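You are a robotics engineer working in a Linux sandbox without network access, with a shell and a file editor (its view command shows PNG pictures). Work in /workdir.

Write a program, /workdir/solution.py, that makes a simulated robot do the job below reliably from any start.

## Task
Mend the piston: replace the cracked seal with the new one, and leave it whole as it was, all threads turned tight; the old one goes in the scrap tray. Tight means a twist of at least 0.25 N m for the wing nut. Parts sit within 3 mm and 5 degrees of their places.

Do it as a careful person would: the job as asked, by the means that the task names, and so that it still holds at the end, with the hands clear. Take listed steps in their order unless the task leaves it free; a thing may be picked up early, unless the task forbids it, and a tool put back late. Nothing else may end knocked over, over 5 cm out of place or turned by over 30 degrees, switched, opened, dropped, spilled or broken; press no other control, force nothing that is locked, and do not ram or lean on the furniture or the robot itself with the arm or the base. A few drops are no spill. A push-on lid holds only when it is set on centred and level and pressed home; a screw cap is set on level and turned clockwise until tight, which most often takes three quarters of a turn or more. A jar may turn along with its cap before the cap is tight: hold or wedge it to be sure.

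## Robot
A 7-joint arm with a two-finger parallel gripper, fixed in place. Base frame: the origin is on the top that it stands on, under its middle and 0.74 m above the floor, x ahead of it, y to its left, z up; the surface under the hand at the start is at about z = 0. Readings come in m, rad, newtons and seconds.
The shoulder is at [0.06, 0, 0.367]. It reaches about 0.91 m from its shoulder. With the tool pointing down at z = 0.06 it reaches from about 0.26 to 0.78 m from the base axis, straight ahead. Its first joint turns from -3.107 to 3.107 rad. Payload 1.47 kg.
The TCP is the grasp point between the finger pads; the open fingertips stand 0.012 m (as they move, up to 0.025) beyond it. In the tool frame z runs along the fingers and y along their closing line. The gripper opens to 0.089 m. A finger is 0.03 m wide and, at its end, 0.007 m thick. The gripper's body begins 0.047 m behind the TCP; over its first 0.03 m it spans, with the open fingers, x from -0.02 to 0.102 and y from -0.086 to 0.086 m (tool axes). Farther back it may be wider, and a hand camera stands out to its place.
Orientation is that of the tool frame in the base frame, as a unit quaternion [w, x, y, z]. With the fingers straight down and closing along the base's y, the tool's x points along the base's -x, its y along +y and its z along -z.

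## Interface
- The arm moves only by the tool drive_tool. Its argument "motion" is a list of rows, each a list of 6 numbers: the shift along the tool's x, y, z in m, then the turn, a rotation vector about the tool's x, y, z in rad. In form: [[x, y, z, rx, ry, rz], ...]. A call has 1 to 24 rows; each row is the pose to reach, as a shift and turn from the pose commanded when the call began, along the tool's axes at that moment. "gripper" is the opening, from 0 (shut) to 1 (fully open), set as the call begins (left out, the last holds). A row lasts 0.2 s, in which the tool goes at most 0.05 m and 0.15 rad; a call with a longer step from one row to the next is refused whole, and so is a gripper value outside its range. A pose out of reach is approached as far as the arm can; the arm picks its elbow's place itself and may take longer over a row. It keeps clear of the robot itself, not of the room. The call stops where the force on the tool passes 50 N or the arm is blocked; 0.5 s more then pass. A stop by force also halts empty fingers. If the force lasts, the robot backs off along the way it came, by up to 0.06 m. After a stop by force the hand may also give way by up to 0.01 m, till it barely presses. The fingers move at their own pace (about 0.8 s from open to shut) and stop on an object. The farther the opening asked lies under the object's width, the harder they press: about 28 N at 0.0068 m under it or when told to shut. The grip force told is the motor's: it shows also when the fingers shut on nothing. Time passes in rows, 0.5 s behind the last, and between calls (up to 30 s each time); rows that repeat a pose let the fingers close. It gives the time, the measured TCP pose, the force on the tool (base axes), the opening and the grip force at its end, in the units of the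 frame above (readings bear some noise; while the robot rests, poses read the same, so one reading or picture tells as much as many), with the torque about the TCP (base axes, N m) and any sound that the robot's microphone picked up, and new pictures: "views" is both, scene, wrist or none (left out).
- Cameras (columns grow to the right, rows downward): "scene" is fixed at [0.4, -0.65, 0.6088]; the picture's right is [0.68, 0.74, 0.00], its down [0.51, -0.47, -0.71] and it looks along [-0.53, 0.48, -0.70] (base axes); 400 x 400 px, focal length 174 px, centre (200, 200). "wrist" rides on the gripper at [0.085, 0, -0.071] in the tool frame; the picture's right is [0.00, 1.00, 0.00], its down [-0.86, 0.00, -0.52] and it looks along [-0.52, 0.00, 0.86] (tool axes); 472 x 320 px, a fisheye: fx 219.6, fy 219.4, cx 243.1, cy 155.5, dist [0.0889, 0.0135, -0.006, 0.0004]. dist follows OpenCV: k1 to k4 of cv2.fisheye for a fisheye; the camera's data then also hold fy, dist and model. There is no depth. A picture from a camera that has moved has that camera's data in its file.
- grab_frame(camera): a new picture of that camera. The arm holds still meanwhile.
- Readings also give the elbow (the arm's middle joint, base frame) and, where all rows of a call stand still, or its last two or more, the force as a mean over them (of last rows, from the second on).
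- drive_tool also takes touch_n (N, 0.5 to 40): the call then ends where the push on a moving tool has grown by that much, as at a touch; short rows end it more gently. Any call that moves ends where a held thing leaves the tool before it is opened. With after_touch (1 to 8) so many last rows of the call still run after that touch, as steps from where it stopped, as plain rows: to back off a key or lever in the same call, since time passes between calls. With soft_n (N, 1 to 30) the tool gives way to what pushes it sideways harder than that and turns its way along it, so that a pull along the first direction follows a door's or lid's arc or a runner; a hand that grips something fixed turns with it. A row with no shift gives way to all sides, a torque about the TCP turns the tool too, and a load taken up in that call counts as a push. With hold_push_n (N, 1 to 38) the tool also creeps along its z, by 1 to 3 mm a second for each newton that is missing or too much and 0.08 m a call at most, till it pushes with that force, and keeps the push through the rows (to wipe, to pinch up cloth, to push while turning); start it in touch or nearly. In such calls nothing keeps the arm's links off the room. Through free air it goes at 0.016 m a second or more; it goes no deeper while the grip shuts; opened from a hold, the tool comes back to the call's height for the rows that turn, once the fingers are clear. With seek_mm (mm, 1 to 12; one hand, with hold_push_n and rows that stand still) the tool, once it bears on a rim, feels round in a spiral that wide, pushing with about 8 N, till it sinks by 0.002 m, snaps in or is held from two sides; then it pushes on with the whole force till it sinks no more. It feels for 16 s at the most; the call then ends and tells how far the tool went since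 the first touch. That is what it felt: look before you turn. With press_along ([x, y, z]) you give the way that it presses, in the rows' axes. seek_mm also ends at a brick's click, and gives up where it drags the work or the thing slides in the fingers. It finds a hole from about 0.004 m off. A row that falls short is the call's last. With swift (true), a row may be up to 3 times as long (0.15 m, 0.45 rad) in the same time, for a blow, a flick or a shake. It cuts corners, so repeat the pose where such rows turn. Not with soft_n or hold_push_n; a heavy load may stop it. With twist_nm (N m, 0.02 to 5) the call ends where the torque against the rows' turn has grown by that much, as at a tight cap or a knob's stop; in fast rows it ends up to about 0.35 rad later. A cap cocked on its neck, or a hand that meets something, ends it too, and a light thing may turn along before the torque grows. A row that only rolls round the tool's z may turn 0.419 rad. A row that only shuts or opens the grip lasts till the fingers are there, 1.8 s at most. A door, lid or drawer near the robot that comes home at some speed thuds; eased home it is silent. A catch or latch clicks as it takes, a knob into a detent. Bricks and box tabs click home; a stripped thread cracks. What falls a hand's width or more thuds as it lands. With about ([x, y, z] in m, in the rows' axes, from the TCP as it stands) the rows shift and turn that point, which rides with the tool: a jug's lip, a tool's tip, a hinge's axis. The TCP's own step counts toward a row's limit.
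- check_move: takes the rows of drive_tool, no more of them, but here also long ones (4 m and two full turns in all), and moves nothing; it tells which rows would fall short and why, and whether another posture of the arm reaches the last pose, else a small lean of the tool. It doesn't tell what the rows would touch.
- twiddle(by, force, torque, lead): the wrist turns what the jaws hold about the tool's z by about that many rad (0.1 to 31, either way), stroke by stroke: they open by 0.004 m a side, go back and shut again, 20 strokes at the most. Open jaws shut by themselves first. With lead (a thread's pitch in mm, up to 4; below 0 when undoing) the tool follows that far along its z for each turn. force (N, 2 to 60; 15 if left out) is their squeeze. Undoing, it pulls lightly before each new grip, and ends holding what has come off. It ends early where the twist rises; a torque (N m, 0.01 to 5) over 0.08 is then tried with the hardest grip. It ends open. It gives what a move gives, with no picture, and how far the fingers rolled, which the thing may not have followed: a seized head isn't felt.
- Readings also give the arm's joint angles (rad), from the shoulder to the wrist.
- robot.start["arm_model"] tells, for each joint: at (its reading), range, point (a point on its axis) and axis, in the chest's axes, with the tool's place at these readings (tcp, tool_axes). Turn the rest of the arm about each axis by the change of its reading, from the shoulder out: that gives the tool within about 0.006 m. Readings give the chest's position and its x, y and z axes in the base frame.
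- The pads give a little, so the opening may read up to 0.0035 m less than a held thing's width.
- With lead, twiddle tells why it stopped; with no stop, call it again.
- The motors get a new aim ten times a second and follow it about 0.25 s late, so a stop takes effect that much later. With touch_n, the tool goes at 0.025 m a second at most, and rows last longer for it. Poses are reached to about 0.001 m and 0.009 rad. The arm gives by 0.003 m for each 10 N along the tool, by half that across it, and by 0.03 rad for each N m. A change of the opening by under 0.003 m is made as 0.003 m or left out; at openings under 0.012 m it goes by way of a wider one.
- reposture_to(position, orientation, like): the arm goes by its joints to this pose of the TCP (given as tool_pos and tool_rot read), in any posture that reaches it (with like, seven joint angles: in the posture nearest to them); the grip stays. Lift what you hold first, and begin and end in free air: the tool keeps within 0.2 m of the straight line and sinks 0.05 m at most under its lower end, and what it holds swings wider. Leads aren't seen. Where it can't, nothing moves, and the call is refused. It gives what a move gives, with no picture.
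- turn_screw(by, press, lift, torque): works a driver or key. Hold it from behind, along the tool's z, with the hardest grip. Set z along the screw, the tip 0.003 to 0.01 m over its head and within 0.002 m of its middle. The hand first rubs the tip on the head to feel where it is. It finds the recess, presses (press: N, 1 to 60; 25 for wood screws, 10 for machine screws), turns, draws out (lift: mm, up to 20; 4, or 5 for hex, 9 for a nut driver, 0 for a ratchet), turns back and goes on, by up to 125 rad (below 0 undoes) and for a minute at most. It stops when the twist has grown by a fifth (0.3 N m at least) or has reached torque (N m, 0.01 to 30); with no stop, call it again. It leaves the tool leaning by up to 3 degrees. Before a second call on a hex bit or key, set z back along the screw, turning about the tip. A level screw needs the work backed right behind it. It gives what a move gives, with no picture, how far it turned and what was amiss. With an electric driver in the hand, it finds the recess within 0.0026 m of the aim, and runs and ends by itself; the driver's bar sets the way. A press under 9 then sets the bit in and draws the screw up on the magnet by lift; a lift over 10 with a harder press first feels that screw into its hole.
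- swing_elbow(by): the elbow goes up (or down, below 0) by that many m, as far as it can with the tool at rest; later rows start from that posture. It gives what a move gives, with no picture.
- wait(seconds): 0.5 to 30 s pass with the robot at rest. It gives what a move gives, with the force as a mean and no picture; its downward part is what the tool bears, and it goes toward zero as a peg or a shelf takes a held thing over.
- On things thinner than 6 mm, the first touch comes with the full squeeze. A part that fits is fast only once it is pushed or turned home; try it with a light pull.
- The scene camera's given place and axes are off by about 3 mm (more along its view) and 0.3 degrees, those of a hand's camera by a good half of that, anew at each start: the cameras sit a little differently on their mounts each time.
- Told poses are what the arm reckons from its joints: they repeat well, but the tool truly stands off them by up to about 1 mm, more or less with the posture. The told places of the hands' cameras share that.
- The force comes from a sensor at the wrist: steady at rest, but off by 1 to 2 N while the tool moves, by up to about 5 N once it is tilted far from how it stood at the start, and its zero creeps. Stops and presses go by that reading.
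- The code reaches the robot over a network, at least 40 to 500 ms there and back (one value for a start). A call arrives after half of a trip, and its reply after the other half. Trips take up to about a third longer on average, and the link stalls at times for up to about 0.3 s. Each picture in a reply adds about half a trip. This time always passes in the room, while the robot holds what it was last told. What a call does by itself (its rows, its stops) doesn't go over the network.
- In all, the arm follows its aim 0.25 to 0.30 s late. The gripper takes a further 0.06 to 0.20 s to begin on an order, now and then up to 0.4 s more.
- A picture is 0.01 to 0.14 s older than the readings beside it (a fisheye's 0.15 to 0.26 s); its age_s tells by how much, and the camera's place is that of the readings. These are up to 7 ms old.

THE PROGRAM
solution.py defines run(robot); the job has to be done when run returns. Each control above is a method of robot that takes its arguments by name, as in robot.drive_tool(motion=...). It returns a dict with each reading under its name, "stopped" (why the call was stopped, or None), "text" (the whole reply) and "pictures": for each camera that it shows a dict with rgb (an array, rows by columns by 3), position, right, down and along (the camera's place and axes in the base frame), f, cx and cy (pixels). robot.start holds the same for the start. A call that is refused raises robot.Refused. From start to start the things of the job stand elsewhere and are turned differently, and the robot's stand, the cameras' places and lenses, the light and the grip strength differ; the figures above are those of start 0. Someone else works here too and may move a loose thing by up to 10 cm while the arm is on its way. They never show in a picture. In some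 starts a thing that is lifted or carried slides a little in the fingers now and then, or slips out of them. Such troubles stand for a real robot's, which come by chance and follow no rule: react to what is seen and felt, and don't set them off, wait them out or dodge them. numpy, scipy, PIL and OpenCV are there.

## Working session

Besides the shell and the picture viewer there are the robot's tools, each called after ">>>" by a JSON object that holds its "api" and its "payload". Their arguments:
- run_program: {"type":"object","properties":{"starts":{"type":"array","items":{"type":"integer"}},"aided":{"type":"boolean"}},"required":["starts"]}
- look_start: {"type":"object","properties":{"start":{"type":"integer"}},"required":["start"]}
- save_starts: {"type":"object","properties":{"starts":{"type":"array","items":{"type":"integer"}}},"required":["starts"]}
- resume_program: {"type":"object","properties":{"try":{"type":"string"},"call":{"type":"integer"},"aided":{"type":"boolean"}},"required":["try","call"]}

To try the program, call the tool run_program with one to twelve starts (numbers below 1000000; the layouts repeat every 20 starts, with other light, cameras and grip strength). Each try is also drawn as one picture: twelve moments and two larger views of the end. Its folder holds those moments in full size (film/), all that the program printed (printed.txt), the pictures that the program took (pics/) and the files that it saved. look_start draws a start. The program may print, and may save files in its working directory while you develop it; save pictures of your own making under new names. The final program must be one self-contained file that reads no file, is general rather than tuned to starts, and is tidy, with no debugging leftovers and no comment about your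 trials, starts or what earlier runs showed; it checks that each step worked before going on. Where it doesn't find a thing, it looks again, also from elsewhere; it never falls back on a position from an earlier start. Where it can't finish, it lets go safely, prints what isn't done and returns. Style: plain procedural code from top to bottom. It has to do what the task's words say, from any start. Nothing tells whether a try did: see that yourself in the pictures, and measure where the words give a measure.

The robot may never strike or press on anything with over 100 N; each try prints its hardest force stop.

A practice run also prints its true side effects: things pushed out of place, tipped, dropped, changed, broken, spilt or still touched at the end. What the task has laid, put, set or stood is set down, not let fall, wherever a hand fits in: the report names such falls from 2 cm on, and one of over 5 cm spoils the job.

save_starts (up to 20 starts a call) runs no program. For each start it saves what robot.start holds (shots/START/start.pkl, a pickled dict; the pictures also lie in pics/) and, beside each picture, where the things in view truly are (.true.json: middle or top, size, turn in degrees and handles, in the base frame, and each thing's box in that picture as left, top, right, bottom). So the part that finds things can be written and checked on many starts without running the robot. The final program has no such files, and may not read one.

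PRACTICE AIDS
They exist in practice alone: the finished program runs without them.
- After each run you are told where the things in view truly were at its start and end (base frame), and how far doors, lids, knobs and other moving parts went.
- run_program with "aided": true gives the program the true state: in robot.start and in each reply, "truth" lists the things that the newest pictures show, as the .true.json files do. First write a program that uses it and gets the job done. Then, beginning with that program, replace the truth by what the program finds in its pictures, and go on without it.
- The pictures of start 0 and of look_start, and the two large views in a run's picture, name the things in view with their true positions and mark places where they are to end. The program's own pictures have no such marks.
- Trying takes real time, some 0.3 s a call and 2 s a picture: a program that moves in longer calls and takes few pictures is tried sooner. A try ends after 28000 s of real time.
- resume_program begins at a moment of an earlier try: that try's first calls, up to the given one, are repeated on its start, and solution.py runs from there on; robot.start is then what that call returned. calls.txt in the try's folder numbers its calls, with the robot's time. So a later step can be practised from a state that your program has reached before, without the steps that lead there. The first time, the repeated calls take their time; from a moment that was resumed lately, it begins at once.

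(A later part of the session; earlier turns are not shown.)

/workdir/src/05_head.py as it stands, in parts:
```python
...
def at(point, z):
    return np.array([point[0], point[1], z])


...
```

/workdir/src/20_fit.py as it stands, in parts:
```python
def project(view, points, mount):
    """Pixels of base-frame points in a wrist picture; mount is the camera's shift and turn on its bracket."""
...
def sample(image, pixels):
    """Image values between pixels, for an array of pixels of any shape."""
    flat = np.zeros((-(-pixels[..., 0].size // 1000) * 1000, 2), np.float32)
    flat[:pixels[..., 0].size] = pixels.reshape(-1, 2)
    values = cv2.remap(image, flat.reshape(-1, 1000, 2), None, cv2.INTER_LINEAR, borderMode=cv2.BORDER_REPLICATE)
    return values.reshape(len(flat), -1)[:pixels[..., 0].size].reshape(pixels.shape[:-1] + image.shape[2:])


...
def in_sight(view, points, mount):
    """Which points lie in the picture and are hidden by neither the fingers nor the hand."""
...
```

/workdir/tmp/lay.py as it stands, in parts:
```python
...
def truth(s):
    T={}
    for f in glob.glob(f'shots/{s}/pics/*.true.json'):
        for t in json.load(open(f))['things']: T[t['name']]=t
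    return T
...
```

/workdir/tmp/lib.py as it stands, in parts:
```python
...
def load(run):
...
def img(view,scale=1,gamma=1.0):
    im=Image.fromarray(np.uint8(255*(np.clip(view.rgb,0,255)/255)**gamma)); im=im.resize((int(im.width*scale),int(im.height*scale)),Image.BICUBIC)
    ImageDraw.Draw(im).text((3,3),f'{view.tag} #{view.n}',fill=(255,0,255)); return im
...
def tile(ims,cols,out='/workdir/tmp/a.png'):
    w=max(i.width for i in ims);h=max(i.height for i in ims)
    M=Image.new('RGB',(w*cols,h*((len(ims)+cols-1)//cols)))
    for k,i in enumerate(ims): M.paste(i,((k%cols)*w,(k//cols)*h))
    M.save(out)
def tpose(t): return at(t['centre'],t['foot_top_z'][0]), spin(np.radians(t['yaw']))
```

```bash
cd /workdir && cat src/40_motion.py src/50_handle.py
```

```text
# ---------------------------------------------------------------- moving the arm

def hand(job):
    return pose_of(job.reading)


def drive(job, rows, **options):
    """Run the rows; returns whether they ran to their end."""
    job.reading = job.robot.drive_tool(motion=np.array(rows, float).tolist(), **options)
    return not job.reading["stopped"] and "out of reach" not in job.reading["text"]


def move(job, pose, step=0.035, **options):
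    """Go straight to the pose, rolling the way that the last joint allows; returns whether nothing stopped the hand."""
    yaw_end, lean_end = hand_angles(pose[1])
    while True:
        here, rotation = hand(job)
        yaw, lean = hand_angles(rotation)
        joint = job.reading["joint angles"][6]
        roll = joint + wrap(roll_at(here, yaw) - joint)
        turn = wrap(polar(pose[0])[1] - polar(here)[1]) - (roll_at(pose[0], yaw_end) - roll)
        count = int(max(np.linalg.norm(pose[0] - here) / step, (abs(turn) + np.linalg.norm(lean_end - lean)) / 0.14)) + 1
        rows = []
        for t in np.arange(1, min(count, 21) + 1) / count:
            reached = hand_rotation(yaw + t * turn, lean + t * (lean_end - lean))
            rows.append(np.r_[t * (pose[0] - here) @ rotation, Rotation.from_matrix(rotation.T @ reached).as_rotvec()])
        if not drive(job, rows, **options):
            return False
        if count <= 21:
            return True


def go(job, pose, **options):
    """A move through free air, which nothing should stop."""
    if not move(job, pose, **options) and np.linalg.norm(hand(job)[0] - pose[0]) > 0.01:
        raise Setback("the hand did not get where it was sent")


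def shift(job, offset, step=0.03, **options):
    """Shift the hand along a straight line without turning it; returns whether nothing stopped it."""
    count = int(np.ceil(np.linalg.norm(offset) / step))
    row = np.r_[np.asarray(offset) @ hand(job)[1] / max(count, 1), 0.0, 0.0, 0.0]
    return all(drive(job, np.outer(np.arange(1, min(count - done, 24) + 1), row), **options)
               for done in range(0, count, 24))


def rise(job, z):
    """Go straight up to this height, leaning as the reach demands."""
    here, rotation = hand(job)
    if here[2] < z - 0.002:
        shift(job, (z - here[2]) * UP)


def set_opening(job, width):
    drive(job, [np.zeros(6)], gripper=float(np.clip(width / FULL_OPENING, 0.0, 1.0)))


def reposture(job, pose):
    """Go to the pose with the elbow up and the arm in one plane."""
    x, y, z, w = Rotation.from_matrix(pose[1]).as_quat()
    like = [polar(pose[0])[1], 0.0, 0.0, 2.3, 0.0, 0.9, roll_at(pose[0], hand_angles(pose[1])[0])]
    try:
        job.reading = job.robot.reposture_to(position=pose[0].tolist(), orientation=[w, x, y, z],
                                             like=[float(angle) for angle in like])
    except job.robot.Refused:
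        go(job, pose)


def travel(job, pose, **options):
    """Go up, across above the rod's height and down to the pose; an elbow that has wandered is put back on the way."""
    height = max(CARRY_Z, pose[0][2])
    rise(job, max(CARRY_Z, min(height, 0.3)))
    joints = job.reading["joint angles"]
    if abs(joints[2]) > 0.5 or abs(joints[4]) > 0.9:
        rise(job, FREE_Z)
        reposture(job, hand(job))
    go(job, (at(pose[0], height), pose[1]), **options)
    if pose[0][2] < height:
        go(job, pose)


def look(job):
    """A wrist picture, taken at rest."""
    drive(job, [np.zeros(6)], views="wrist")
    return make_view(job.reading["pictures"]["wrist"], job.reading, job.bracket)


def survey_pose(bearing, distance=0.52):
    """High over the table, with the camera looking nearly straight down."""
    point = at(SHOULDER + distance * np.array([np.cos(bearing), np.sin(bearing)]), SURVEY_Z)
    return point, hand_rotation(np.pi + bearing, lean_at(point, 0.43))
# ---------------------------------------------------------------- handling a part

def clearance(obstacles, pose, opening):
    """The least gap between the hand and the obstacles, which are columns given as x, y and height."""
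    tip = tip_reach(opening)
    fingers = [[x, side * (opening / 2 + out), tip - back, radius] for x in (-0.009, 0.009) for side in (-1, 1)
               for out, back, radius in ((0.004, 0.005, 0.006), (0.008, 0.03, 0.009))]
    balls = np.vstack([HAND_BALLS, fingers])
    centres = placed(pose, balls[:, :3])
    level = np.linalg.norm(centres[:, None, :2] - obstacles[:, :2], axis=-1)
    return float((np.hypot(level, np.maximum(centres[:, None, 2] - obstacles[:, 2], 0)) - balls[:, 3:]).min())


def yaws_for(point, yaw=0.0, period=None):
    """The yaws that are as good as this one, if the last joint allows them."""
    step = period or np.pi / 12
    yaws = yaw + step * np.arange(round(2 * np.pi / step))
    return yaws[np.abs(roll_at(point, yaws)) < 2.6]


def roomiest(job, poses, opening, without=None):
    """Of these hand poses, one that keeps well clear of things, with the last joint near its middle."""
    things = obstacles(job, without)
    return max(poses, key=lambda pose: min(clearance(things, pose, opening), 0.025)
               - 0.002 * abs(roll_at(pose[0], hand_angles(pose[1])[0])))


def grip_pose(part, yaw):
    lean = lean_at(part.pose[0])
    tips = part.pose[0] + max(part.top - part.bite, 0.003 + 0.015 * np.linalg.norm(lean)) * UP
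    rotation = hand_rotation(yaw, lean)
    return tips - tip_reach(part.width) * rotation[:, 2], rotation


def holds(job, part):
    return abs(job.reading["opening"] - part.width) < 0.004


def on_rod(job, part):
    return np.linalg.norm(part.pose[0][:2] - job.rod[:2]) < 0.003


def refit(job, part, view, span=0.006):
    """Measure the pose of a part that stands about where it is thought to; returns whether it was seen there."""
    turns = np.arange(0, part.period, 0.1) if part.period else [0.0]
    pose, match = best_fit(part.shape, [(part.pose[0], spin(turn) @ part.pose[1]) for turn in turns], [view], job.mount,
                           span, [0.003, 0.003, 0, 0, 0, 0.1 * bool(part.period)])
    note("refit", part.name, pose[0], np.degrees(split(pose[1])[0]), match)
    if match > MATCH:
        part.pose = pose
    return match > MATCH


def fit_in_hand(job, part, view, guess):
    """The held part's pose in the tool frame as the picture shows it: it can slide and swivel between the pads."""
    pose, _, match = fit(part.shape, compose(view.tool, guess), [view], job.mount, [0.003, 0.0002, 0.003, 0, 0.1, 0],
                         axes=view.tool[1], reaches=(6, 4, 3, 2, 1.5, 1.2, 1.2))
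    return compose(invert(view.tool), pose), match


def close_on(job, part):
    """Shut the fingers and note how the part lies in them."""
    set_opening(job, 0.0)
    if not holds(job, part):
        raise Setback(f"the fingers did not close on the {part.name}")
    view = look(job)
    pose = fit(part.shape, part.pose, [view], job.mount, [0.001, 0.001, 0, 0, 0, 0.05 * bool(part.period)])[0]
    part.in_hand = compose(invert(view.tool), pose)
    before = compose(invert(view.tool), part.pose)
    note("closed", part.name, part.in_hand[0], before[0])
    part.in_hand[0][1] = 0.0
    part.seen_in_hand, match = fit_in_hand(job, part, view, part.in_hand)
    note("in hand", part.name, part.in_hand[0], part.seen_in_hand[0] - part.in_hand[0], match)


def check_grip(job, part):
    """Make sure that the part is still held, and follow it if it has slid."""
    if not holds(job, part):
        raise Setback(f"the {part.name} slipped out of the fingers")
    seen, match = fit_in_hand(job, part, look(job), part.seen_in_hand)
    slide = compose(seen, invert(part.seen_in_hand))
    note("check", part.name, seen[0] - part.seen_in_hand[0], Rotation.from_matrix(slide[1]).as_rotvec(), match)
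    if np.linalg.norm(seen[0] - part.seen_in_hand[0]) > 0.001 or Rotation.from_matrix(slide[1]).magnitude() > 0.04:
        part.in_hand, part.seen_in_hand = compose(slide, part.in_hand), seen


def hand_for(part, point, yaw):
    """The hand's pose that holds the part at this point, as upright as the reach allows."""
    return compose((point, Rotation.from_rotvec(lean_at(point)).as_matrix() @ spin(yaw)), invert(part.in_hand))


def held_pose(job, part):
    return compose(hand(job), part.in_hand)


def let_go(job, part):
    """Open a little and rise clear."""
    part.pose, part.in_hand = (held_pose(job, part)[0], spin(split(held_pose(job, part)[1])[0])), None
    set_opening(job, part.width + 0.012)
    shift(job, 0.03 * UP, step=0.01)


def choose_grip(job, part):
    yaw = split(part.pose[1])[0]
    if part is job.parts.nut:
        yaws = yaws_for(part.pose[0], yaw, np.pi)
    elif np.linalg.norm(lean_at(part.pose[0])) > 0.05:
        yaws = yaws_for(part.pose[0], polar(part.pose[0])[1], np.pi)
    else:
        yaws = yaws_for(part.pose[0])
    return roomiest(job, [grip_pose(part, yaw) for yaw in yaws], part.width + 0.02, without=part)


def pick_up(job, part):
    """Take the part from the table, after a last look from just above it."""
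    for _ in range(4):
        position, rotation = choose_grip(job, part)
        travel(job, (position + 0.05 * UP, rotation), gripper=1.0)
        if refit(job, part, look(job)):
            break
        rise(job, CARRY_Z)
        find_part(job, part)
    else:
        raise Setback(f"the {part.name} is not where it was seen")
    yaw = hand_angles(rotation)[0]
    if part is job.parts.nut:
        yaw += wrap(split(part.pose[1])[0] - yaw, np.pi)
    position, rotation = grip_pose(part, yaw)
    go(job, (position + 0.025 * UP, rotation), gripper=min(1.0, (part.width + 0.02) / FULL_OPENING))
    if not move(job, (position, rotation), step=0.004, touch_n=5) and hand(job)[0][2] > position[2] + 0.003:
        raise Setback(f"the fingers met something on the way to the {part.name}")
    close_on(job, part)
    rise(job, CARRY_Z)


def lift_off(job, part):
    """Take the part off the rod."""
    position, rotation = choose_grip(job, part)
    travel(job, (at(position, max(position[2] + 0.025, 0.15)), rotation),
           gripper=min(1.0, (part.width + 0.02) / FULL_OPENING))
    if not move(job, (position, rotation), step=0.005, touch_n=5) and hand(job)[0][2] > position[2] + 0.003:
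        raise Setback(f"the fingers met something on the way to the {part.name}")
    close_on(job, part)
    if not shift(job, (CARRY_Z - hand(job)[0][2]) * UP, step=0.005, touch_n=25):
        raise Setback(f"the {part.name} does not come off the rod")


def feel_down(job, part, z, step=0.0007, force=2.5):
    """Lower the held part to this height at most; returns whether it touched something."""
    return not shift(job, (z - held_pose(job, part)[0][2]) * UP, step=step, touch_n=force)


def set_down(job, part, point, yaws=None):
    """Set the held part down gently on what lies at this point."""
    yaws = yaws_for(point) if yaws is None else yaws
    offset = split(part.in_hand[1].T @ np.diag([-1.0, 1.0, -1.0]))[0]
    poses = [hand_for(part, point, yaw - offset) for yaw in yaws]
    position, rotation = roomiest(job, poses, part.width + 0.012, without=part)
    yaw = hand_angles(rotation)[0] - offset
    travel(job, (position + 0.03 * UP, rotation))
    check_grip(job, part)
    go(job, hand_for(part, point + (0.007 + 0.03 * np.linalg.norm(lean_at(point))) * UP, yaw), step=0.01)
    touched = feel_down(job, part, point[2] - 0.005)
    note("set down", part.name, touched, held_pose(job, part)[0])
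    if not holds(job, part):
        raise Setback(f"the {part.name} slipped out of the fingers")
    let_go(job, part)
    part.pose = (at(part.pose[0], point[2]), part.pose[1])


def find_hole(job, part, yaw, depth):
    """Feel the held part onto the rod: its end is tapered, so the search circles the spot where the part sank lowest."""
    middle, lowest, misses = job.rod, np.inf, 0
    for _ in range(24):
        spot = middle + spin(2.4 * misses) @ [0.0007 * np.sqrt(misses), 0.0, 0.0]
        go(job, hand_for(part, at(spot, ROD_TOP + 0.008), yaw), step=0.01)
        check_grip(job, part)
        go(job, hand_for(part, at(spot, ROD_TOP + 0.003), yaw), step=0.003)
        snug = part is job.parts.new_seal
        touched = feel_down(job, part, ROD_TOP - (0.013 if snug else 0.008), step=0.0005, force=14 if snug else 3)
        foot = held_pose(job, part)[0]
        note("probe", part.name, spot - job.rod, touched, foot - job.rod, job.reading["ft_force"])
        if foot[2] < ROD_TOP - depth:
            return
        middle, lowest, misses = (foot, foot[2], 1) if foot[2] < lowest - 0.0005 else (middle, lowest, misses + 1)
    raise Setback(f"the {part.name} does not go onto the rod")


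def put_on_rod(job, part):
    """Slide the held part down the rod to its seat."""
    offset = split(part.in_hand[1].T @ np.diag([-1.0, 1.0, -1.0]))[0]
    yaws = yaws_for(job.rod, job.rod_yaw + offset, part.period)
    position, rotation = roomiest(job, [hand_for(part, at(job.rod, part.seat), yaw - offset) for yaw in yaws],
                                  part.width + 0.012, without=part)
    yaw = hand_angles(rotation)[0] - offset
    travel(job, hand_for(part, at(job.rod, ROD_TOP + 0.025), yaw))
    find_hole(job, part, yaw, 0.005)
    move(job, hand_for(part, at(job.rod, part.seat + 0.005), yaw), step=0.002, touch_n=6)
    note("sliding", part.name, job.reading["ft_force"])
    feel_down(job, part, part.seat - 0.006, force=8 if part is job.parts.new_seal else 3)
    note("seated", part.name, held_pose(job, part)[0] - job.rod, job.reading["ft_force"])
    let_go(job, part)
    part.pose = (at(job.rod, part.seat), part.pose[1])
```

```bash
cd /workdir && cat src/60_nut.py src/80_aided.py tmp/lib.py
```

```text
# ---------------------------------------------------------------- the wing nut

def turn_nut(job, angle, step=0.14, **options):
    """Turn the held nut (anticlockwise if positive) and follow its thread; returns whether nothing stopped it."""
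    count = int(np.ceil(abs(angle) / step))
    row = -angle / count * np.array([0, 0, PITCH / (2 * np.pi), 0, 0, 1.0])
    before = hand_angles(hand(job)[1])[0]
    done = all(drive(job, np.outer(np.arange(1, min(count - k, 24) + 1), row), **options) for k in range(0, count, 24))
    turned = angle if done else angle / 2 + wrap(hand_angles(hand(job)[1])[0] - before - angle / 2)
    nut = job.parts.nut
    nut.pose = (nut.pose[0] + turned / (2 * np.pi) * PITCH * UP, spin(turned) @ nut.pose[1])
    return done


def regrip_nut(job, roll):
    """Take the nut on the rod by its hub, wings between the pads, with the last joint as near this roll as may be."""
    nut = job.parts.nut
    wanted = roll_at(job.rod, roll)
    pose = grip_pose(nut, wanted + wrap(split(nut.pose[1])[0] - wanted, np.pi))
    if np.linalg.norm(hand(job)[0] - pose[0]) > 0.01:
        travel(job, (pose[0] + 0.025 * UP, pose[1]), gripper=SWING_OPENING / FULL_OPENING)
    else:
        set_opening(job, SWING_OPENING)
    go(job, pose, step=0.01)
    set_opening(job, 0.0)
    if not holds(job, nut):
        raise Setback("the fingers did not close on the wing nut")


def roll_now(job):
    return roll_at(job.rod, hand_angles(hand(job)[1])[0])


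def nut_is_free(job):
    """A light pull tells whether the thread still holds the nut."""
    return shift(job, 0.005 * UP, step=0.0005, touch_n=4)


def unscrew(job):
    """Turn the nut off the thread and leave it resting on the rod's end."""
    nut = job.parts.nut
    for _ in range(24):
        regrip_nut(job, np.pi / 2 - 0.3)
        turn_nut(job, roll_now(job) + np.pi / 2 + 0.3)
        if nut.pose[0][2] > THREAD_START - PITCH / 2 and nut_is_free(job):
            shift(job, -0.005 * UP, step=0.0007, touch_n=2.5)
            set_opening(job, SWING_OPENING)
            nut.pose = (at(job.rod, THREAD_START), nut.pose[1])
            shift(job, 0.03 * UP, step=0.01)
            refit(job, nut, look(job), span=0.001)
            return
    raise Setback("the wing nut does not come off")


def screw_on(job):
    nut = job.parts.nut
    offset = split(nut.in_hand[1].T @ np.diag([-1.0, 1.0, -1.0]))[0]
    wanted = roll_at(job.rod, -1.1)
    yaw = wanted + wrap(job.rod_yaw + offset - wanted, np.pi) - offset
    travel(job, hand_for(nut, at(job.rod, ROD_TOP + 0.025), yaw))
    find_hole(job, nut, yaw, 0.002)
    nut.pose = (at(job.rod, THREAD_START), spin(yaw))
    turn_nut(job, roll_now(job) - np.pi / 2 - 0.3)
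    for stroke in range(20):
        regrip_nut(job, -np.pi / 2 + 0.3)
        ran = turn_nut(job, roll_now(job) - np.pi / 2 - 0.3, step=0.14 if nut.pose[0][2] > nut.seat + PITCH else 0.06,
                       twist_nm=0.1)
        note("do up", nut.pose[0][2], job.reading["opening"], job.reading["moment"], job.reading["ft_force"], ran)
        if stroke == 0 and nut_is_free(job):
            raise Setback("the wing nut has not taken the thread")
        if not ran:
            break
    for _ in range(30):
        if roll_now(job) > 2.5:
            regrip_nut(job, -np.pi / 2 + 0.3)
        if not turn_nut(job, -0.19, step=0.008, twist_nm=0.35):
            for _ in range(8):
                turn_nut(job, -0.006)
                job.reading = job.robot.wait(seconds=0.5)
                note("tight", job.reading["opening"], job.reading["moment"], job.reading["ft_force"])
                if job.reading["moment"][2] > TIGHT:
                    break
            if job.reading["moment"][2] > TIGHT:
                break
    else:
        raise Setback("the wing nut does not get tight")
    nut.in_hand = None
    set_opening(job, SWING_OPENING)
    rise(job, CARRY_Z)
import pickle, time, traceback
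LOG = open("log.txt", "w", buffering=1)
MATCH = 0.3
SWING_OPENING = 0.064
RECORD = []
TRUTH = {}
TAG = ["start"]


def note(*items):
    def short(x):
        if isinstance(x, np.ndarray): return str(np.round(x * 1000, 1))
        if isinstance(x, float): return "%.4f" % x
        return str(x)
    print(*[short(x) for x in items], file=LOG)


class Spy:
    def __init__(self, robot):
        self.robot, self.start, self.Refused, self.calls = robot, robot.start, robot.Refused, 0
        self.take(robot.start)

    def take(self, r):
        for t in r.get("truth", []):
            if "centre" in t:
                old = TRUTH.get(t["name"])
                TRUTH[t["name"]] = t
                if old and (np.abs(np.array(old["centre"]) - t["centre"]).max() > 0.0015 or abs(old["tilt"] - t["tilt"]) > 1):
                    inhand = (np.array(t["centre"]) - pose_of(r)[0]) @ pose_of(r)[1]
                    note("      truth", t["name"], t["centre"], t["yaw"], t["tilt"], inhand if np.linalg.norm(inhand) < 0.06 else "")
        if r.get("pictures"):
            RECORD.append((TAG[0], self.calls, {k: v for k, v in r.items() if k != "arm_model"}))

    def __getattr__(self, name):
        def call(**kw):
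            r = getattr(self.robot, name)(**kw)
            self.calls += 1
            extra = [l for l in r["text"].split("\n") if l.split(":")[0] not in ('time_s', 'tool_pos', 'tool_rot', 'ft_force', 'moment', 'opening', 'gripper_force', 'joint angles', 'elbow', "joints allow a turn about the tool's z of", 'chest position', 'chest axes', 'mean force')]
            extra = " ".join(extra).replace("the force on the tool changed by as much as was asked; the commanded pose now lies on the row's line, as far along as the tool got", "TOUCH")
            if "tool_pos" in r:
                print("   #%d" % self.calls, name[:5], r["time_s"], np.round(pose_of(r)[0] * 1000, 1), "y%.0f" % np.degrees(hand_angles(pose_of(r)[1])[0]), r["opening"], r["ft_force"], r["moment"][2], extra[:200], file=LOG)
            self.take(r)
            return r
        return call


def true_pose(name):
    t = TRUTH[name]
    return at(t["centre"], t["foot_top_z"][0]), spin(np.radians(t["yaw"]))


def obstacles(job, without=None):
    out = []
    for name, t in TRUTH.items():
        if name in ("leaflet", "scrap tray") or name not in [p.name for p in vars(job.parts).values()] + ["piston body"]:
            sx, sy, sz = t["size"]
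            g = np.array([[x, y, 0] for x in np.linspace(-sx / 2, sx / 2, int(sx / .01) + 2) for y in np.linspace(-sy / 2, sy / 2, int(sy / .01) + 2)])
            h = np.full(len(g), sz)
            if name == "leaflet": h = np.minimum(sz, (g[:, 1] + sy / 2) / 0.65)
            if name == "scrap tray": h = np.where((abs(g[:, 0]) > sx / 2 - .002) | (abs(g[:, 1]) > sy / 2 - .002), sz, -1)
            out.append(np.c_[placed(true_pose(name), g)[:, :2], h][h >= 0])
    g = np.array([[x, y, 0] for x in np.arange(-.045, .046, .01) for y in np.arange(-.033, .034, .011)] + [[s * .06, 0, 0] for s in (-1, 1)])
    out.append(np.c_[placed((job.rod, spin(job.rod_yaw)), g)[:, :2], np.full(len(g), 0.03)])
    if without is None or without.pose is None or not on_rod(job, without) and without.in_hand is None:
        out.append([at(job.rod + spin(a) @ [.028, 0, 0], 0.1) for a in np.arange(12) * np.pi / 6])
    for part in vars(job.parts).values():
        if part is not without and part.pose is not None and part.in_hand is None and not on_rod(job, part):
            out.append([at(part.pose[0] + spin(a) @ [.026, 0, 0], 0.026) for a in np.arange(12) * np.pi / 6])
    return np.vstack(out)


def find_part(job, part):
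    note("FIND", part.name)
    TAG[0] = "find " + part.name
    d, b = polar(job.rod)
    for off, dist in ((0.3, 0.5), (0, 0.56), (-0.3, 0.5)):
        travel(job, survey_pose(b + off, dist), gripper=1.0)
        look(job)
    part.pose = true_pose(part.name)
    note("FOUND", TRUTH[part.name])
    if TRUTH[part.name]["tilt"] > 10:
        for roll in (-1.5, 0, 1.5):
            travel(job, (at(part.pose[0], 0.16), hand_rotation(roll_at(part.pose[0], roll)))); look(job)
        raise RuntimeError("tilted")


def parking(job, part):
    things = obstacles(job)
    best = None
    for r in np.arange(0.11, 0.25, 0.02):
        for a in np.arange(24) * np.pi / 12:
            p = job.rod + spin(a) @ [r, 0, 0]
            d, b = polar(p)
            side = (p - job.rod) @ spin(job.rod_yaw0)[:, 1]
            if 0.3 < d < 0.62 and -0.14 < side < 0.0:
                s = min(np.linalg.norm(things[:, :2] - p[:2], axis=1).min(), 0.075) - 0.1 * r
                if best is None or s > best[0]: best = (s, p)
    return best[1]


def attempt(job, part, action):
    for k in range(4):
        try:
            return action()
        except Setback as e:
            note("SETBACK", e)
            print("setback", e)
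            if holds(job, part) and job.reading["gripper_force"] > 10: raise
            TAG[0] = "setback"
            look(job)
            part.in_hand = None
            set_opening(job, FULL_OPENING)
            rise(job, CARRY_Z)
            find_part(job, part)
    raise RuntimeError("too many")


def work(robot):
    start = robot.start
    bracket = (pose_of(start)[1] @ CAMERA_IN_HAND) @ camera_axes(start["pictures"]["wrist"])
    job = SimpleNamespace(robot=robot, reading=start, bracket=bracket, mount=np.zeros(6), parts=make_parts())
    P = job.parts
    rise(job, 0.40)
    b = polar(hand(job)[0])[1]
    TAG[0] = "survey0"
    reposture(job, survey_pose(b)); look(job)
    job.rod, job.rod_yaw = at(true_pose("wing nut")[0], 0), np.radians(TRUTH["wing nut"]["yaw"])
    job.rod_yaw0 = job.rod_yaw
    d, b = polar(job.rod)
    TAG[0] = "survey"
    for off, dist in ((-0.4, 0.5), (-0.2, 0.56), (0, 0.46), (0.2, 0.56), (0.4, 0.5)):
        go(job, survey_pose(b + off, dist)); look(job)
    views = []
    TAG[0] = "stack"
    for roll, z in ((-2.2, 0.21), (-0.75, 0.18), (0.75, 0.21), (2.2, 0.18)):
        go(job, (at(job.rod, z), hand_rotation(roll_at(job.rod, roll)))); views.append(look(job))
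    pose = (job.rod, spin(job.rod_yaw))
    for _ in range(2):
        pose, job.mount, m = fit(whole_piston(), pose, views, job.mount, [.005, .005, 0, 0, 0, .1] + [.002] * 3 + [.003] * 3)
    note("stack", pose[0], np.degrees(split(pose[1])[0]), job.mount, m)
    RECORD.append(("mount", 0, dict(mount=job.mount, bracket=bracket, rod=pose[0])))
    job.rod, job.rod_yaw = pose[0], split(pose[1])[0]
    for part in (P.nut, P.weight, P.spreader, P.old_seal):
        part.pose = (at(job.rod, part.seat), pose[1])
    P.new_seal.pose = true_pose("seal")

    def take(part):
        TAG[0] = "take " + part.name
        if not on_rod(job, part): pick_up(job, part)
        else:
            if part is P.nut and part.pose[0][2] < THREAD_START - 0.001: unscrew(job)
            lift_off(job, part)
        TAG[0] = "held " + part.name

    def park(part):
        take(part); set_down(job, part, parking(job, part))

    def scrap(part):
        take(part)
        tray = true_pose("scrap tray")
        set_down(job, part, at(tray[0], TRAY_FLOOR), yaws_for(tray[0], split(tray[1])[0] + np.pi / 2, np.pi))

    def fit_back(part):
        take(part)
        screw_on(job) if part is P.nut else put_on_rod(job, part)

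    for part, f in [(P.nut, park), (P.weight, park), (P.spreader, park), (P.old_seal, scrap), (P.new_seal, fit_back), (P.spreader, fit_back), (P.weight, fit_back), (P.nut, fit_back)]:
        note("=====", f.__name__, part.name)
        attempt(job, part, lambda: f(part))
        TAG[0] = "after " + f.__name__ + " " + part.name
        rise(job, max(0.13, part.pose[0][2] + 0.09)); set_opening(job, FULL_OPENING); look(job)
        if f is scrap:
            TAG[0] = "resurvey"
            for off, dist in ((0.3, 0.5), (0, 0.56), (-0.3, 0.5)):
                travel(job, survey_pose(b + off, dist)); look(job)
    rise(job, 0.3)
    print("done", time.process_time())


def run(robot):
    try:
        work(Spy(robot))
    except Exception:
        note(traceback.format_exc()); print(traceback.format_exc()[-80:])
    pickle.dump(RECORD, open("record.pkl", "wb"))
import pickle,sys,glob,os
for f in ('05_head','10_shapes','20_fit'): exec(open(f'/workdir/src/{f}.py').read())
from PIL import Image, ImageDraw
def load(run):
    R=pickle.load(open((f'/workdir/runs/{run}record.pkl' if run.endswith('/') else glob.glob(f'/workdir/runs/{run}*/record.pkl')[0]),'rb'))
    st=R[0][2]; bracket=(pose_of(st)[1]@CAMERA_IN_HAND)@camera_axes(st['pictures']['wrist'])
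    mount=np.zeros(6); out=[]; rod=None
    for tag,n,r in R:
        if tag=='mount': mount=r['mount']; rod=r['rod']; continue
        if 'wrist' in r['pictures'] and 'tool_pos' in r:
            v=make_view(r['pictures']['wrist'],r,bracket); v.tag=tag; v.n=n; v.truth={t['name']:t for t in r.get('truth',[]) if 'centre' in t}; v.r=r; out.append(v)
    return out,mount,rod
def img(view,scale=1,gamma=1.0):
    im=Image.fromarray(np.uint8(255*(np.clip(view.rgb,0,255)/255)**gamma)); im=im.resize((int(im.width*scale),int(im.height*scale)),Image.BICUBIC)
    ImageDraw.Draw(im).text((3,3),f'{view.tag} #{view.n}',fill=(255,0,255)); return im
def overlay(shape,pose,view,mount,size=110,scale=5,dots=True):
    pts,n=outline(shape,pose,view,mount); px=project(view,placed(pose,pts if len(pts) else shape.points),mount); c=np.round((px.min(0)+px.max(0))/2).astype(int)-size//2
    im=Image.fromarray(np.uint8(255*(view.rgb/255)**0.7)).crop((c[0],c[1],c[0]+size,c[1]+size)).resize((int(size*scale),)*2,Image.BICUBIC); d=ImageDraw.Draw(im)
    if dots:
        for p in (px-c+0.5)*scale: d.ellipse([p[0]-.7,p[1]-.7,p[0]+.7,p[1]+.7],fill=(255,0,0))
    return im
def tile(ims,cols,out='/workdir/tmp/a.png'):
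    w=max(i.width for i in ims);h=max(i.height for i in ims)
    M=Image.new('RGB',(w*cols,h*((len(ims)+cols-1)//cols)))
    for k,i in enumerate(ims): M.paste(i,((k%cols)*w,(k//cols)*h))
    M.save(out)
def tpose(t): return at(t['centre'],t['foot_top_z'][0]), spin(np.radians(t['yaw']))
```

```bash
cd /workdir && cat > tmp/s1.py <<'E'
exec(open('/workdir/tmp/lib.py').read())
ims=[]
for run in ('014_start9/','014_start14/'):
    V,m,rod=load(run)
    ims+=[img(v) for v in V if v.tag in('survey0','survey')]
tile(ims,3)
E
python tmp/s1.py; python - <<'E'
exec(open('/workdir/tmp/lib.py').read())
V,m,rod=load('014_start9/')
print([(v.tag,v.n) for v in V])
for k,t in V[3].truth.items(): print(k,{a:b for a,b in t.items() if a in('centre','size','yaw','foot_top_z','tilt')})
E
```

```text
[('start', 0), ('survey0', 3), ('survey', 5), ('survey', 7), ('survey', 9), ('survey', 11), ('survey', 13), ('stack', 15), ('stack', 17), ('stack', 19), ('stack', 21), ('take wing nut', 89), ('take wing nut', 95), ('held wing nut', 99), ('after park wing nut', 106), ('take valve weight', 112), ('held valve weight', 116), ('after park valve weight', 123), ('take spreader', 129), ('held spreader', 133), ('after park spreader', 140), ('take cracked seal', 146), ('held cracked seal', 150), ('after scrap cracked seal', 157), ('resurvey', 160), ('resurvey', 162), ('resurvey', 164), ('take seal', 167), ('take seal', 171), ('held seal', 176), ('after fit_back seal', 186), ('take spreader', 190), ('take spreader', 194), ('held spreader', 199), ('after fit_back spreader', 209), ('take valve weight', 215), ('take valve weight', 219), ('held valve weight', 224), ('after fit_back valve weight', 233), ('take wing nut', 236), ('take wing nut', 240), ('held wing nut', 245), ('held wing nut', 249), ('after fit_back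 wing nut', 328)]
piston body {'centre': [0.106, -0.389, 0.059], 'size': [0.052, 0.052, 0.014], 'yaw': 135.0, 'tilt': 0, 'foot_top_z': [0.052, 0.066]}
seal {'centre': [0.274, -0.403, 0.009], 'size': [0.058, 0.058, 0.017], 'yaw': -117.0, 'tilt': 0, 'foot_top_z': [0.0, 0.017]}
spreader {'centre': [0.106, -0.389, 0.082], 'size': [0.047, 0.047, 0.026], 'yaw': 135.0, 'tilt': 0, 'foot_top_z': [0.069, 0.095]}
valve weight {'centre': [0.106, -0.389, 0.104], 'size': [0.042, 0.042, 0.017], 'yaw': 135.0, 'tilt': 0, 'foot_top_z': [0.095, 0.112]}
wing nut {'centre': [0.106, -0.389, 0.125], 'size': [0.052, 0.022, 0.025], 'yaw': 135.0, 'tilt': 0, 'foot_top_z': [0.112, 0.137]}
cracked seal {'centre': [0.106, -0.389, 0.074], 'size': [0.058, 0.058, 0.017], 'yaw': 135.0, 'tilt': 0, 'foot_top_z': [0.066, 0.083]}
leaflet {'centre': [-0.1, -0.616, 0.133], 'size': [0.42, 0.193, 0.265], 'yaw': 138.0, 'tilt': 0, 'foot_top_z': [0.0, 0.265]}
```

View /workdir/tmp/a.png

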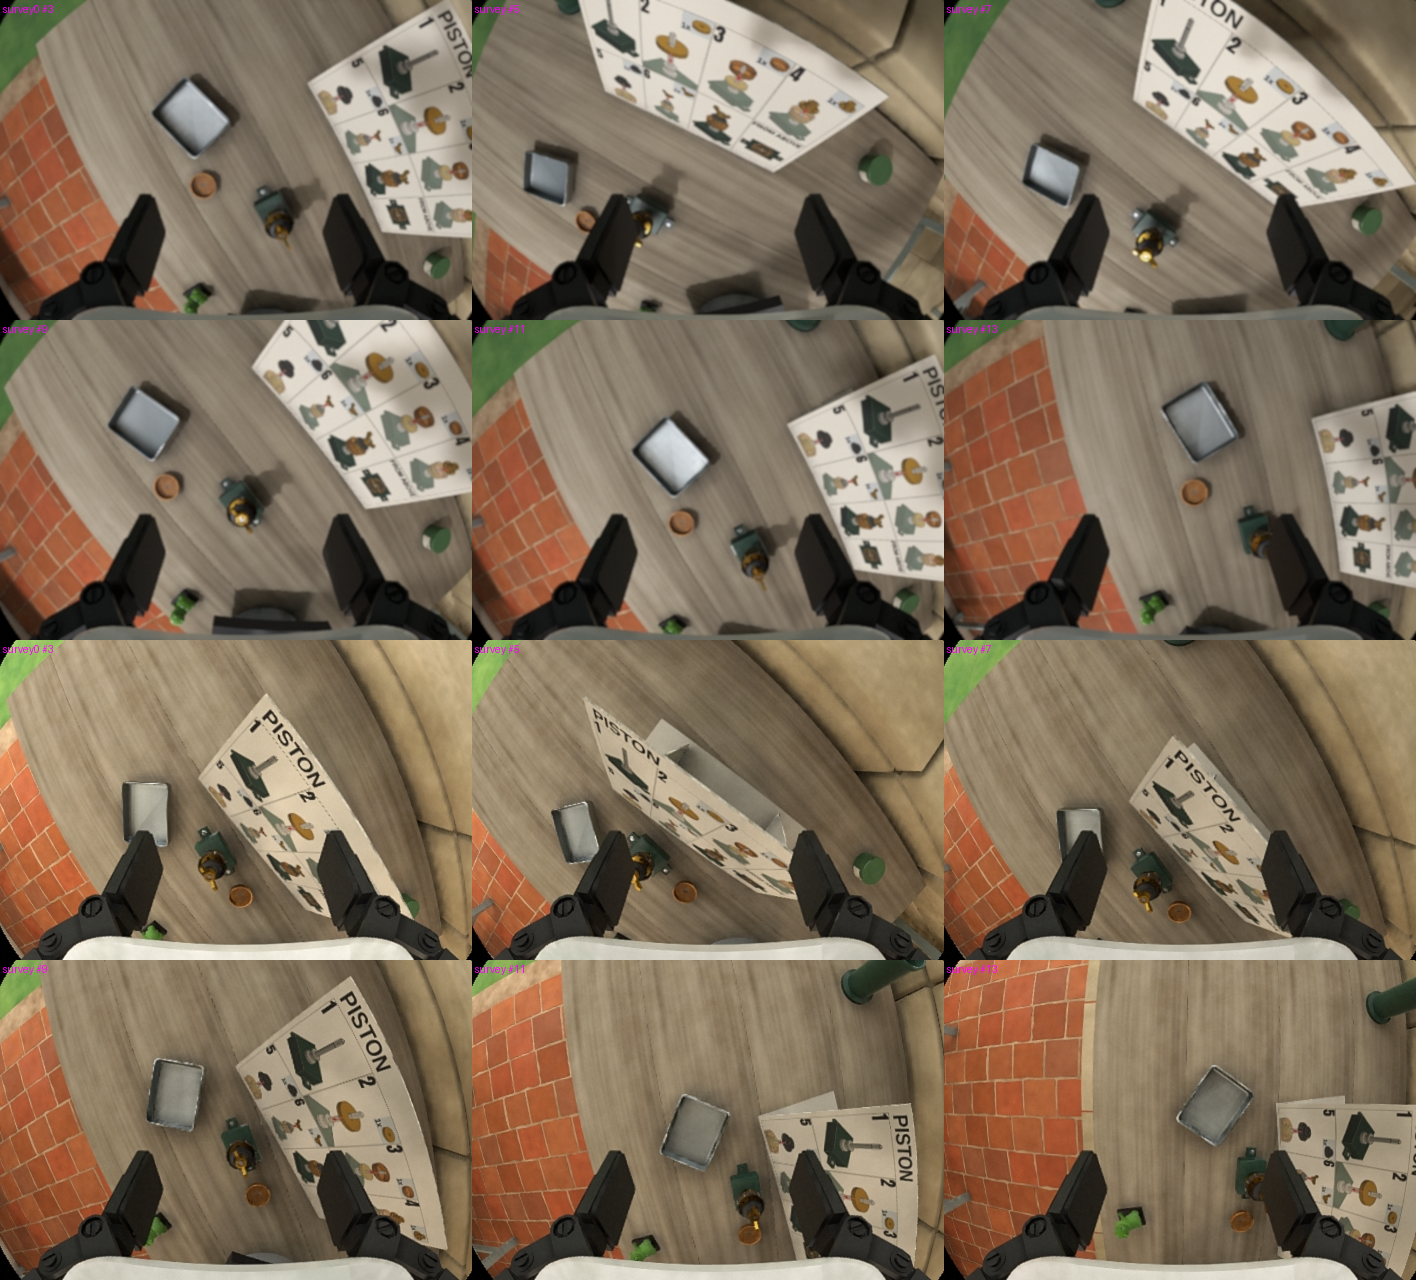

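```bash
cd /workdir && cat >> tmp/lib.py <<'E'
RUNS=['014_start0/','013_start1/','013_start2/','013_start3/','013_start4/','013_start5/','013_start6/','013_start7/','014_start8/','014_start9/','014_start10/','014_start11/','013_start12/','014_start13/','014_start14/','014_start15/','014_start16/','014_start17/','014_start18/','014_start19/']
def truth_at(V,k):
    T={}
    for v in V[:k+1]: T.update(v.truth)
    return T
E
cat > tmp/s2.py <<'E'
exec(open('/workdir/tmp/lib.py').read())
def tints(rgb):
    l=np.log(rgb+6.0)
    return np.stack([l.mean(-1), l[...,0]-l[...,1], l[...,1]-l[...,2]],-1)
np.set_printoptions(precision=2,suppress=True,linewidth=200,sign=' ',floatmode='fixed')
for run in RUNS:
    V,m,rod=load(run)
    idx=[k for k,v in enumerate(V) if v.tag in('survey','resurvey')]
    out={}
    tabs=[]
    for k in idx:
        v=V[k]; T=truth_at(V,k)
        g=np.array([[x,y,0] for x in np.arange(-.2,.2,.01) for y in np.arange(-.2,.2,.01)])+at(v.place,0)
        f=tints(v.smooth); ok=in_sight(v,g,m); tab=np.median(sample(f,project(v,g,m))[ok],0); tabs.append(tab)
        def take(name,pts):
            ok=in_sight(v,pts,m)
            if ok.mean()>.9: out.setdefault(name,[]).append(np.median(sample(f,project(v,pts,m)),0)-tab)
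        ring=lambda r,z:np.array([[r*np.cos(a),r*np.sin(a),z] for a in np.arange(16)*np.pi/8])
        if 'seal' in T: take('seal',tpose(T['seal'])[0]+ring(.018,.008))
        if 'scrap tray' in T and v.tag=='survey': take('tray',tpose(T['scrap tray'])[0]+ring(.03,.004))
        if v.tag=='survey':
            take('nutR',rod+ring(.007,.124)); take('oldR',rod+ring(.026,.082))
        else:
            take('nut',tpose(T['wing nut'])[0]+ring(.008,.012)); take('wt',tpose(T['valve weight'])[0]+ring(.013,.009)); take('spr',tpose(T['spreader'])[0]+ring(.014,.010)); take('old',tpose(T['cracked seal'])[0]+ring(.018,.008))
    print(run[4:-1].ljust(8),'tab',np.mean(tabs,0),np.std(tabs,0)[0].round(2),*[f'{k}{np.median(x,0)}' for k,x in out.items() if k in sys.argv[1:]])
E
python tmp/s2.py seal tray nutR oldR; python tmp/s2.py nut wt spr old | grep wt | cut -c1-8,37-
```

```text
start0   tab [ 4.93  0.01  0.09] 0.04 seal[-0.49  0.30  0.34] tray[ 0.09 -0.09 -0.10] nutR[-0.23  0.18  0.47] oldR[-0.98  0.08  0.22]
start1   tab [ 4.77  0.11  0.18] 0.06 seal[-0.46  0.30  0.35] nutR[-0.46  0.18  0.57] oldR[-1.23  0.05  0.13] tray[ 0.26 -0.09 -0.11]
start2   tab [ 4.87  0.08  0.15] 0.07 tray[ 0.11 -0.08 -0.10] nutR[-0.51  0.19  0.55] oldR[-1.07  0.09  0.15] seal[-0.45  0.31  0.34]
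start3   tab [ 4.79  0.06  0.16] 0.05 tray[ 0.12 -0.12 -0.14] nutR[-0.69  0.18  0.42] oldR[-0.96  0.06  0.12] seal[-0.57  0.30  0.37]
start4   tab [ 4.92  0.02  0.14] 0.08 seal[-0.40  0.30  0.34] tray[ 0.11 -0.08 -0.09] nutR[-0.34  0.16  0.52] oldR[-0.85  0.11  0.22]
start5   tab [ 4.98 -0.03  0.04] 0.06 seal[-0.57  0.30  0.35] oldR[-1.09  0.09  0.18] tray[ 0.04 -0.05 -0.04] nutR[-0.65  0.18  0.44]
start6   tab [ 4.96  0.05  0.11] 0.04 tray[ 0.52 -0.09 -0.13] nutR[-0.00  0.14  0.47] oldR[-0.95  0.11  0.22] seal[-0.28  0.26  0.26]
start7   tab [ 4.48  0.08  0.14] 0.03 seal[-0.71  0.32  0.49] tray[ 0.43 -0.14 -0.17] nutR[-0.75  0.19  0.69] oldR[-1.10  0.05  0.10]
start8   tab [ 4.76 -0.02  0.11] 0.07 seal[-0.41  0.28  0.31] nutR[-0.09  0.16  0.54] oldR[-0.92  0.07  0.19] tray[ 0.39 -0.08 -0.09]
start9   tab [ 4.84  0.08  0.13] 0.08 tray[ 0.18 -0.11 -0.14] nutR[ 0.09  0.10  0.34] oldR[-0.82  0.07  0.25] seal[-0.20  0.24  0.22]
start10  tab [ 4.81  0.03  0.11] 0.05 seal[-0.45  0.28  0.29] nutR[-0.48  0.18  0.56] oldR[-1.16  0.10  0.16] tray[ 0.03 -0.12 -0.14]
start11  tab [ 5.02  0.08  0.11] 0.06 tray[ 0.27 -0.13 -0.16] seal[-0.39  0.29  0.33] nutR[-0.53  0.18  0.51] oldR[-1.03  0.05  0.12]
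start12  tab [ 4.74  0.03  0.14] 0.16 nutR[-0.31  0.19  0.50] oldR[-0.92  0.11  0.29] seal[-0.46  0.28  0.31] tray[ 0.48 -0.06 -0.08]
start13  tab [ 4.78  0.08  0.19] 0.08 seal[-0.42  0.27  0.28] tray[ 0.13 -0.13 -0.17] nutR[-0.56  0.18  0.51] oldR[-1.04  0.04  0.16]
start14  tab [ 4.76  0.11  0.21] 0.08 seal[-0.74  0.31  0.48] tray[ 0.10 -0.10 -0.12] nutR[-0.55  0.20  0.64] oldR[-0.98  0.08  0.16]
start15  tab [ 4.78  0.03  0.14] 0.07 nutR[-0.40  0.15  0.41] oldR[-0.82  0.08  0.16] seal[-0.20  0.26  0.25] tray[ 0.46 -0.10 -0.13]
start16  tab [ 4.91  0.09  0.19] 0.05 nutR[-0.39  0.17  0.49] oldR[-1.04  0.08  0.16] seal[-0.32  0.28  0.32] tray[ 0.32 -0.09 -0.12]
start17  tab [ 4.68  0.06  0.16] 0.04 nutR[-0.62  0.19  0.58] oldR[-1.13  0.12  0.20] seal[-0.41  0.30  0.34] tray[ 0.10 -0.19 -0.22]
start18  tab [ 4.90  0.08  0.20] 0.09 seal[-0.30  0.28  0.28] tray[ 0.18 -0.11 -0.14] nutR[-0.32  0.14  0.48] oldR[-0.84  0.09  0.23]
start19  tab [ 4.71  0.10  0.17] 0.06 nutR[-0.46  0.17  0.40] tray[ 0.09 -0.11 -0.12] oldR[-0.78  0.11  0.21] seal[-0.38  0.29  0.30]
start0  4 nut[-0.28  0.16  0.50] wt[-0.62 -0.04 -0.11] spr[-0.39  0.24  0.91] old[-1.26  0.05  0.02]
start8  7 nut[-0.14  0.18  0.53] wt[-0.62 -0.05 -0.11] spr[-0.62  0.21  0.86] old[-1.09  0.05  0.01]
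start9  8 nut[-0.08  0.11  0.44] wt[-0.57 -0.06 -0.13] spr[-0.22  0.14  0.73] old[-1.08  0.05  0.00]
start10 5 nut[-0.35  0.15  0.55] wt[-0.62 -0.05 -0.12] old[-1.29  0.06  0.01] spr[-0.83  0.28  0.92]
start11 6 nut[-0.51  0.18  0.51] wt[-0.85 -0.04 -0.09] spr[-0.12  0.20  0.81] old[-1.12  0.06  0.03]
start13 8 nut[-0.58  0.17  0.52] wt[-0.67 -0.05 -0.09] spr[-1.09  0.21  0.99] old[-1.07  0.22  0.82]
start14 8 nut[-0.62  0.18  0.55] wt[-0.87 -0.04 -0.10] spr[-0.72  0.23  0.88] old[-1.00  0.04  0.00]
start15 7 nut[-0.12  0.15  0.58] wt[-0.54 -0.06 -0.11] spr[-0.63  0.18  0.82] old[-1.01  0.04  0.01]
start16 5 nut[-0.57  0.18  0.53] wt[-0.83 -0.02 -0.08] spr[-0.42  0.22  0.89] old[-1.01  0.07  0.03]
start17 4 nut[-0.24  0.20  0.52] spr[-0.88  0.29  1.07] old[-1.25  0.06  0.02] wt[-0.61 -0.03 -0.09]
start18 9 nut[-0.15  0.05  0.30] wt[-0.55 -0.06 -0.13] old[-1.15  0.05  0.02] spr[-0.74  0.25  0.93]
start19 6 nut[-0.21  0.14  0.45] wt[-0.50 -0.04 -0.10] spr[-0.47  0.21  0.91] old[-1.25  0.07  0.03]
```

```bash
cd /workdir && cat > src/30_find.py <<'E'
# ---------------------------------------------------------------- finding things from above

def tints(view, mount):
    """Each pixel's brightness, redness and yellowness, as log ratios to the table under the camera."""
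    logs = np.log(view.smooth + 6.0)
    image = np.stack([logs.mean(axis=-1), logs[..., 0] - logs[..., 1], logs[..., 1] - logs[..., 2]], axis=-1)
    points = level_grid(view.place, 0.2, 0.01).reshape(-1, 3)
    values = sample(image, project(view, points, mount))[in_sight(view, points, mount)]
    table = np.median(values, axis=0)
    for _ in range(4):
        table = np.median(values[np.argsort(np.linalg.norm((values - table) / TINT_SPREAD, axis=1))[:len(values) // 2]], axis=0)
    return image - table


def level_grid(middle, half, step):
    ticks = np.arange(-half, half + step / 2, step)
    return at(middle, 0.0) + np.stack([*np.meshgrid(ticks, ticks), np.zeros((len(ticks),) * 2)], axis=-1)
E
cat > tmp/s3.py <<'E'
exec(open('/workdir/tmp/lib.py').read())
TINT_SPREAD=np.array([.3,.04,.06])
exec(open('/workdir/src/30_find.py').read())
ims=[]
for run in [RUNS[int(a)] for a in sys.argv[1:]]:
    V,m,rod=load(run)
    for v in [v for v in V if v.tag=='survey'][1:4:2]:
        t=tints(v,m)
        ims.append(img(v))
        ims.append(Image.fromarray(np.uint8(np.clip(128+t*[200,800,600],0,255))))
tile(ims,4)
E
python tmp/s3.py 0 5 7 12 14
```

```text
(no output)
```

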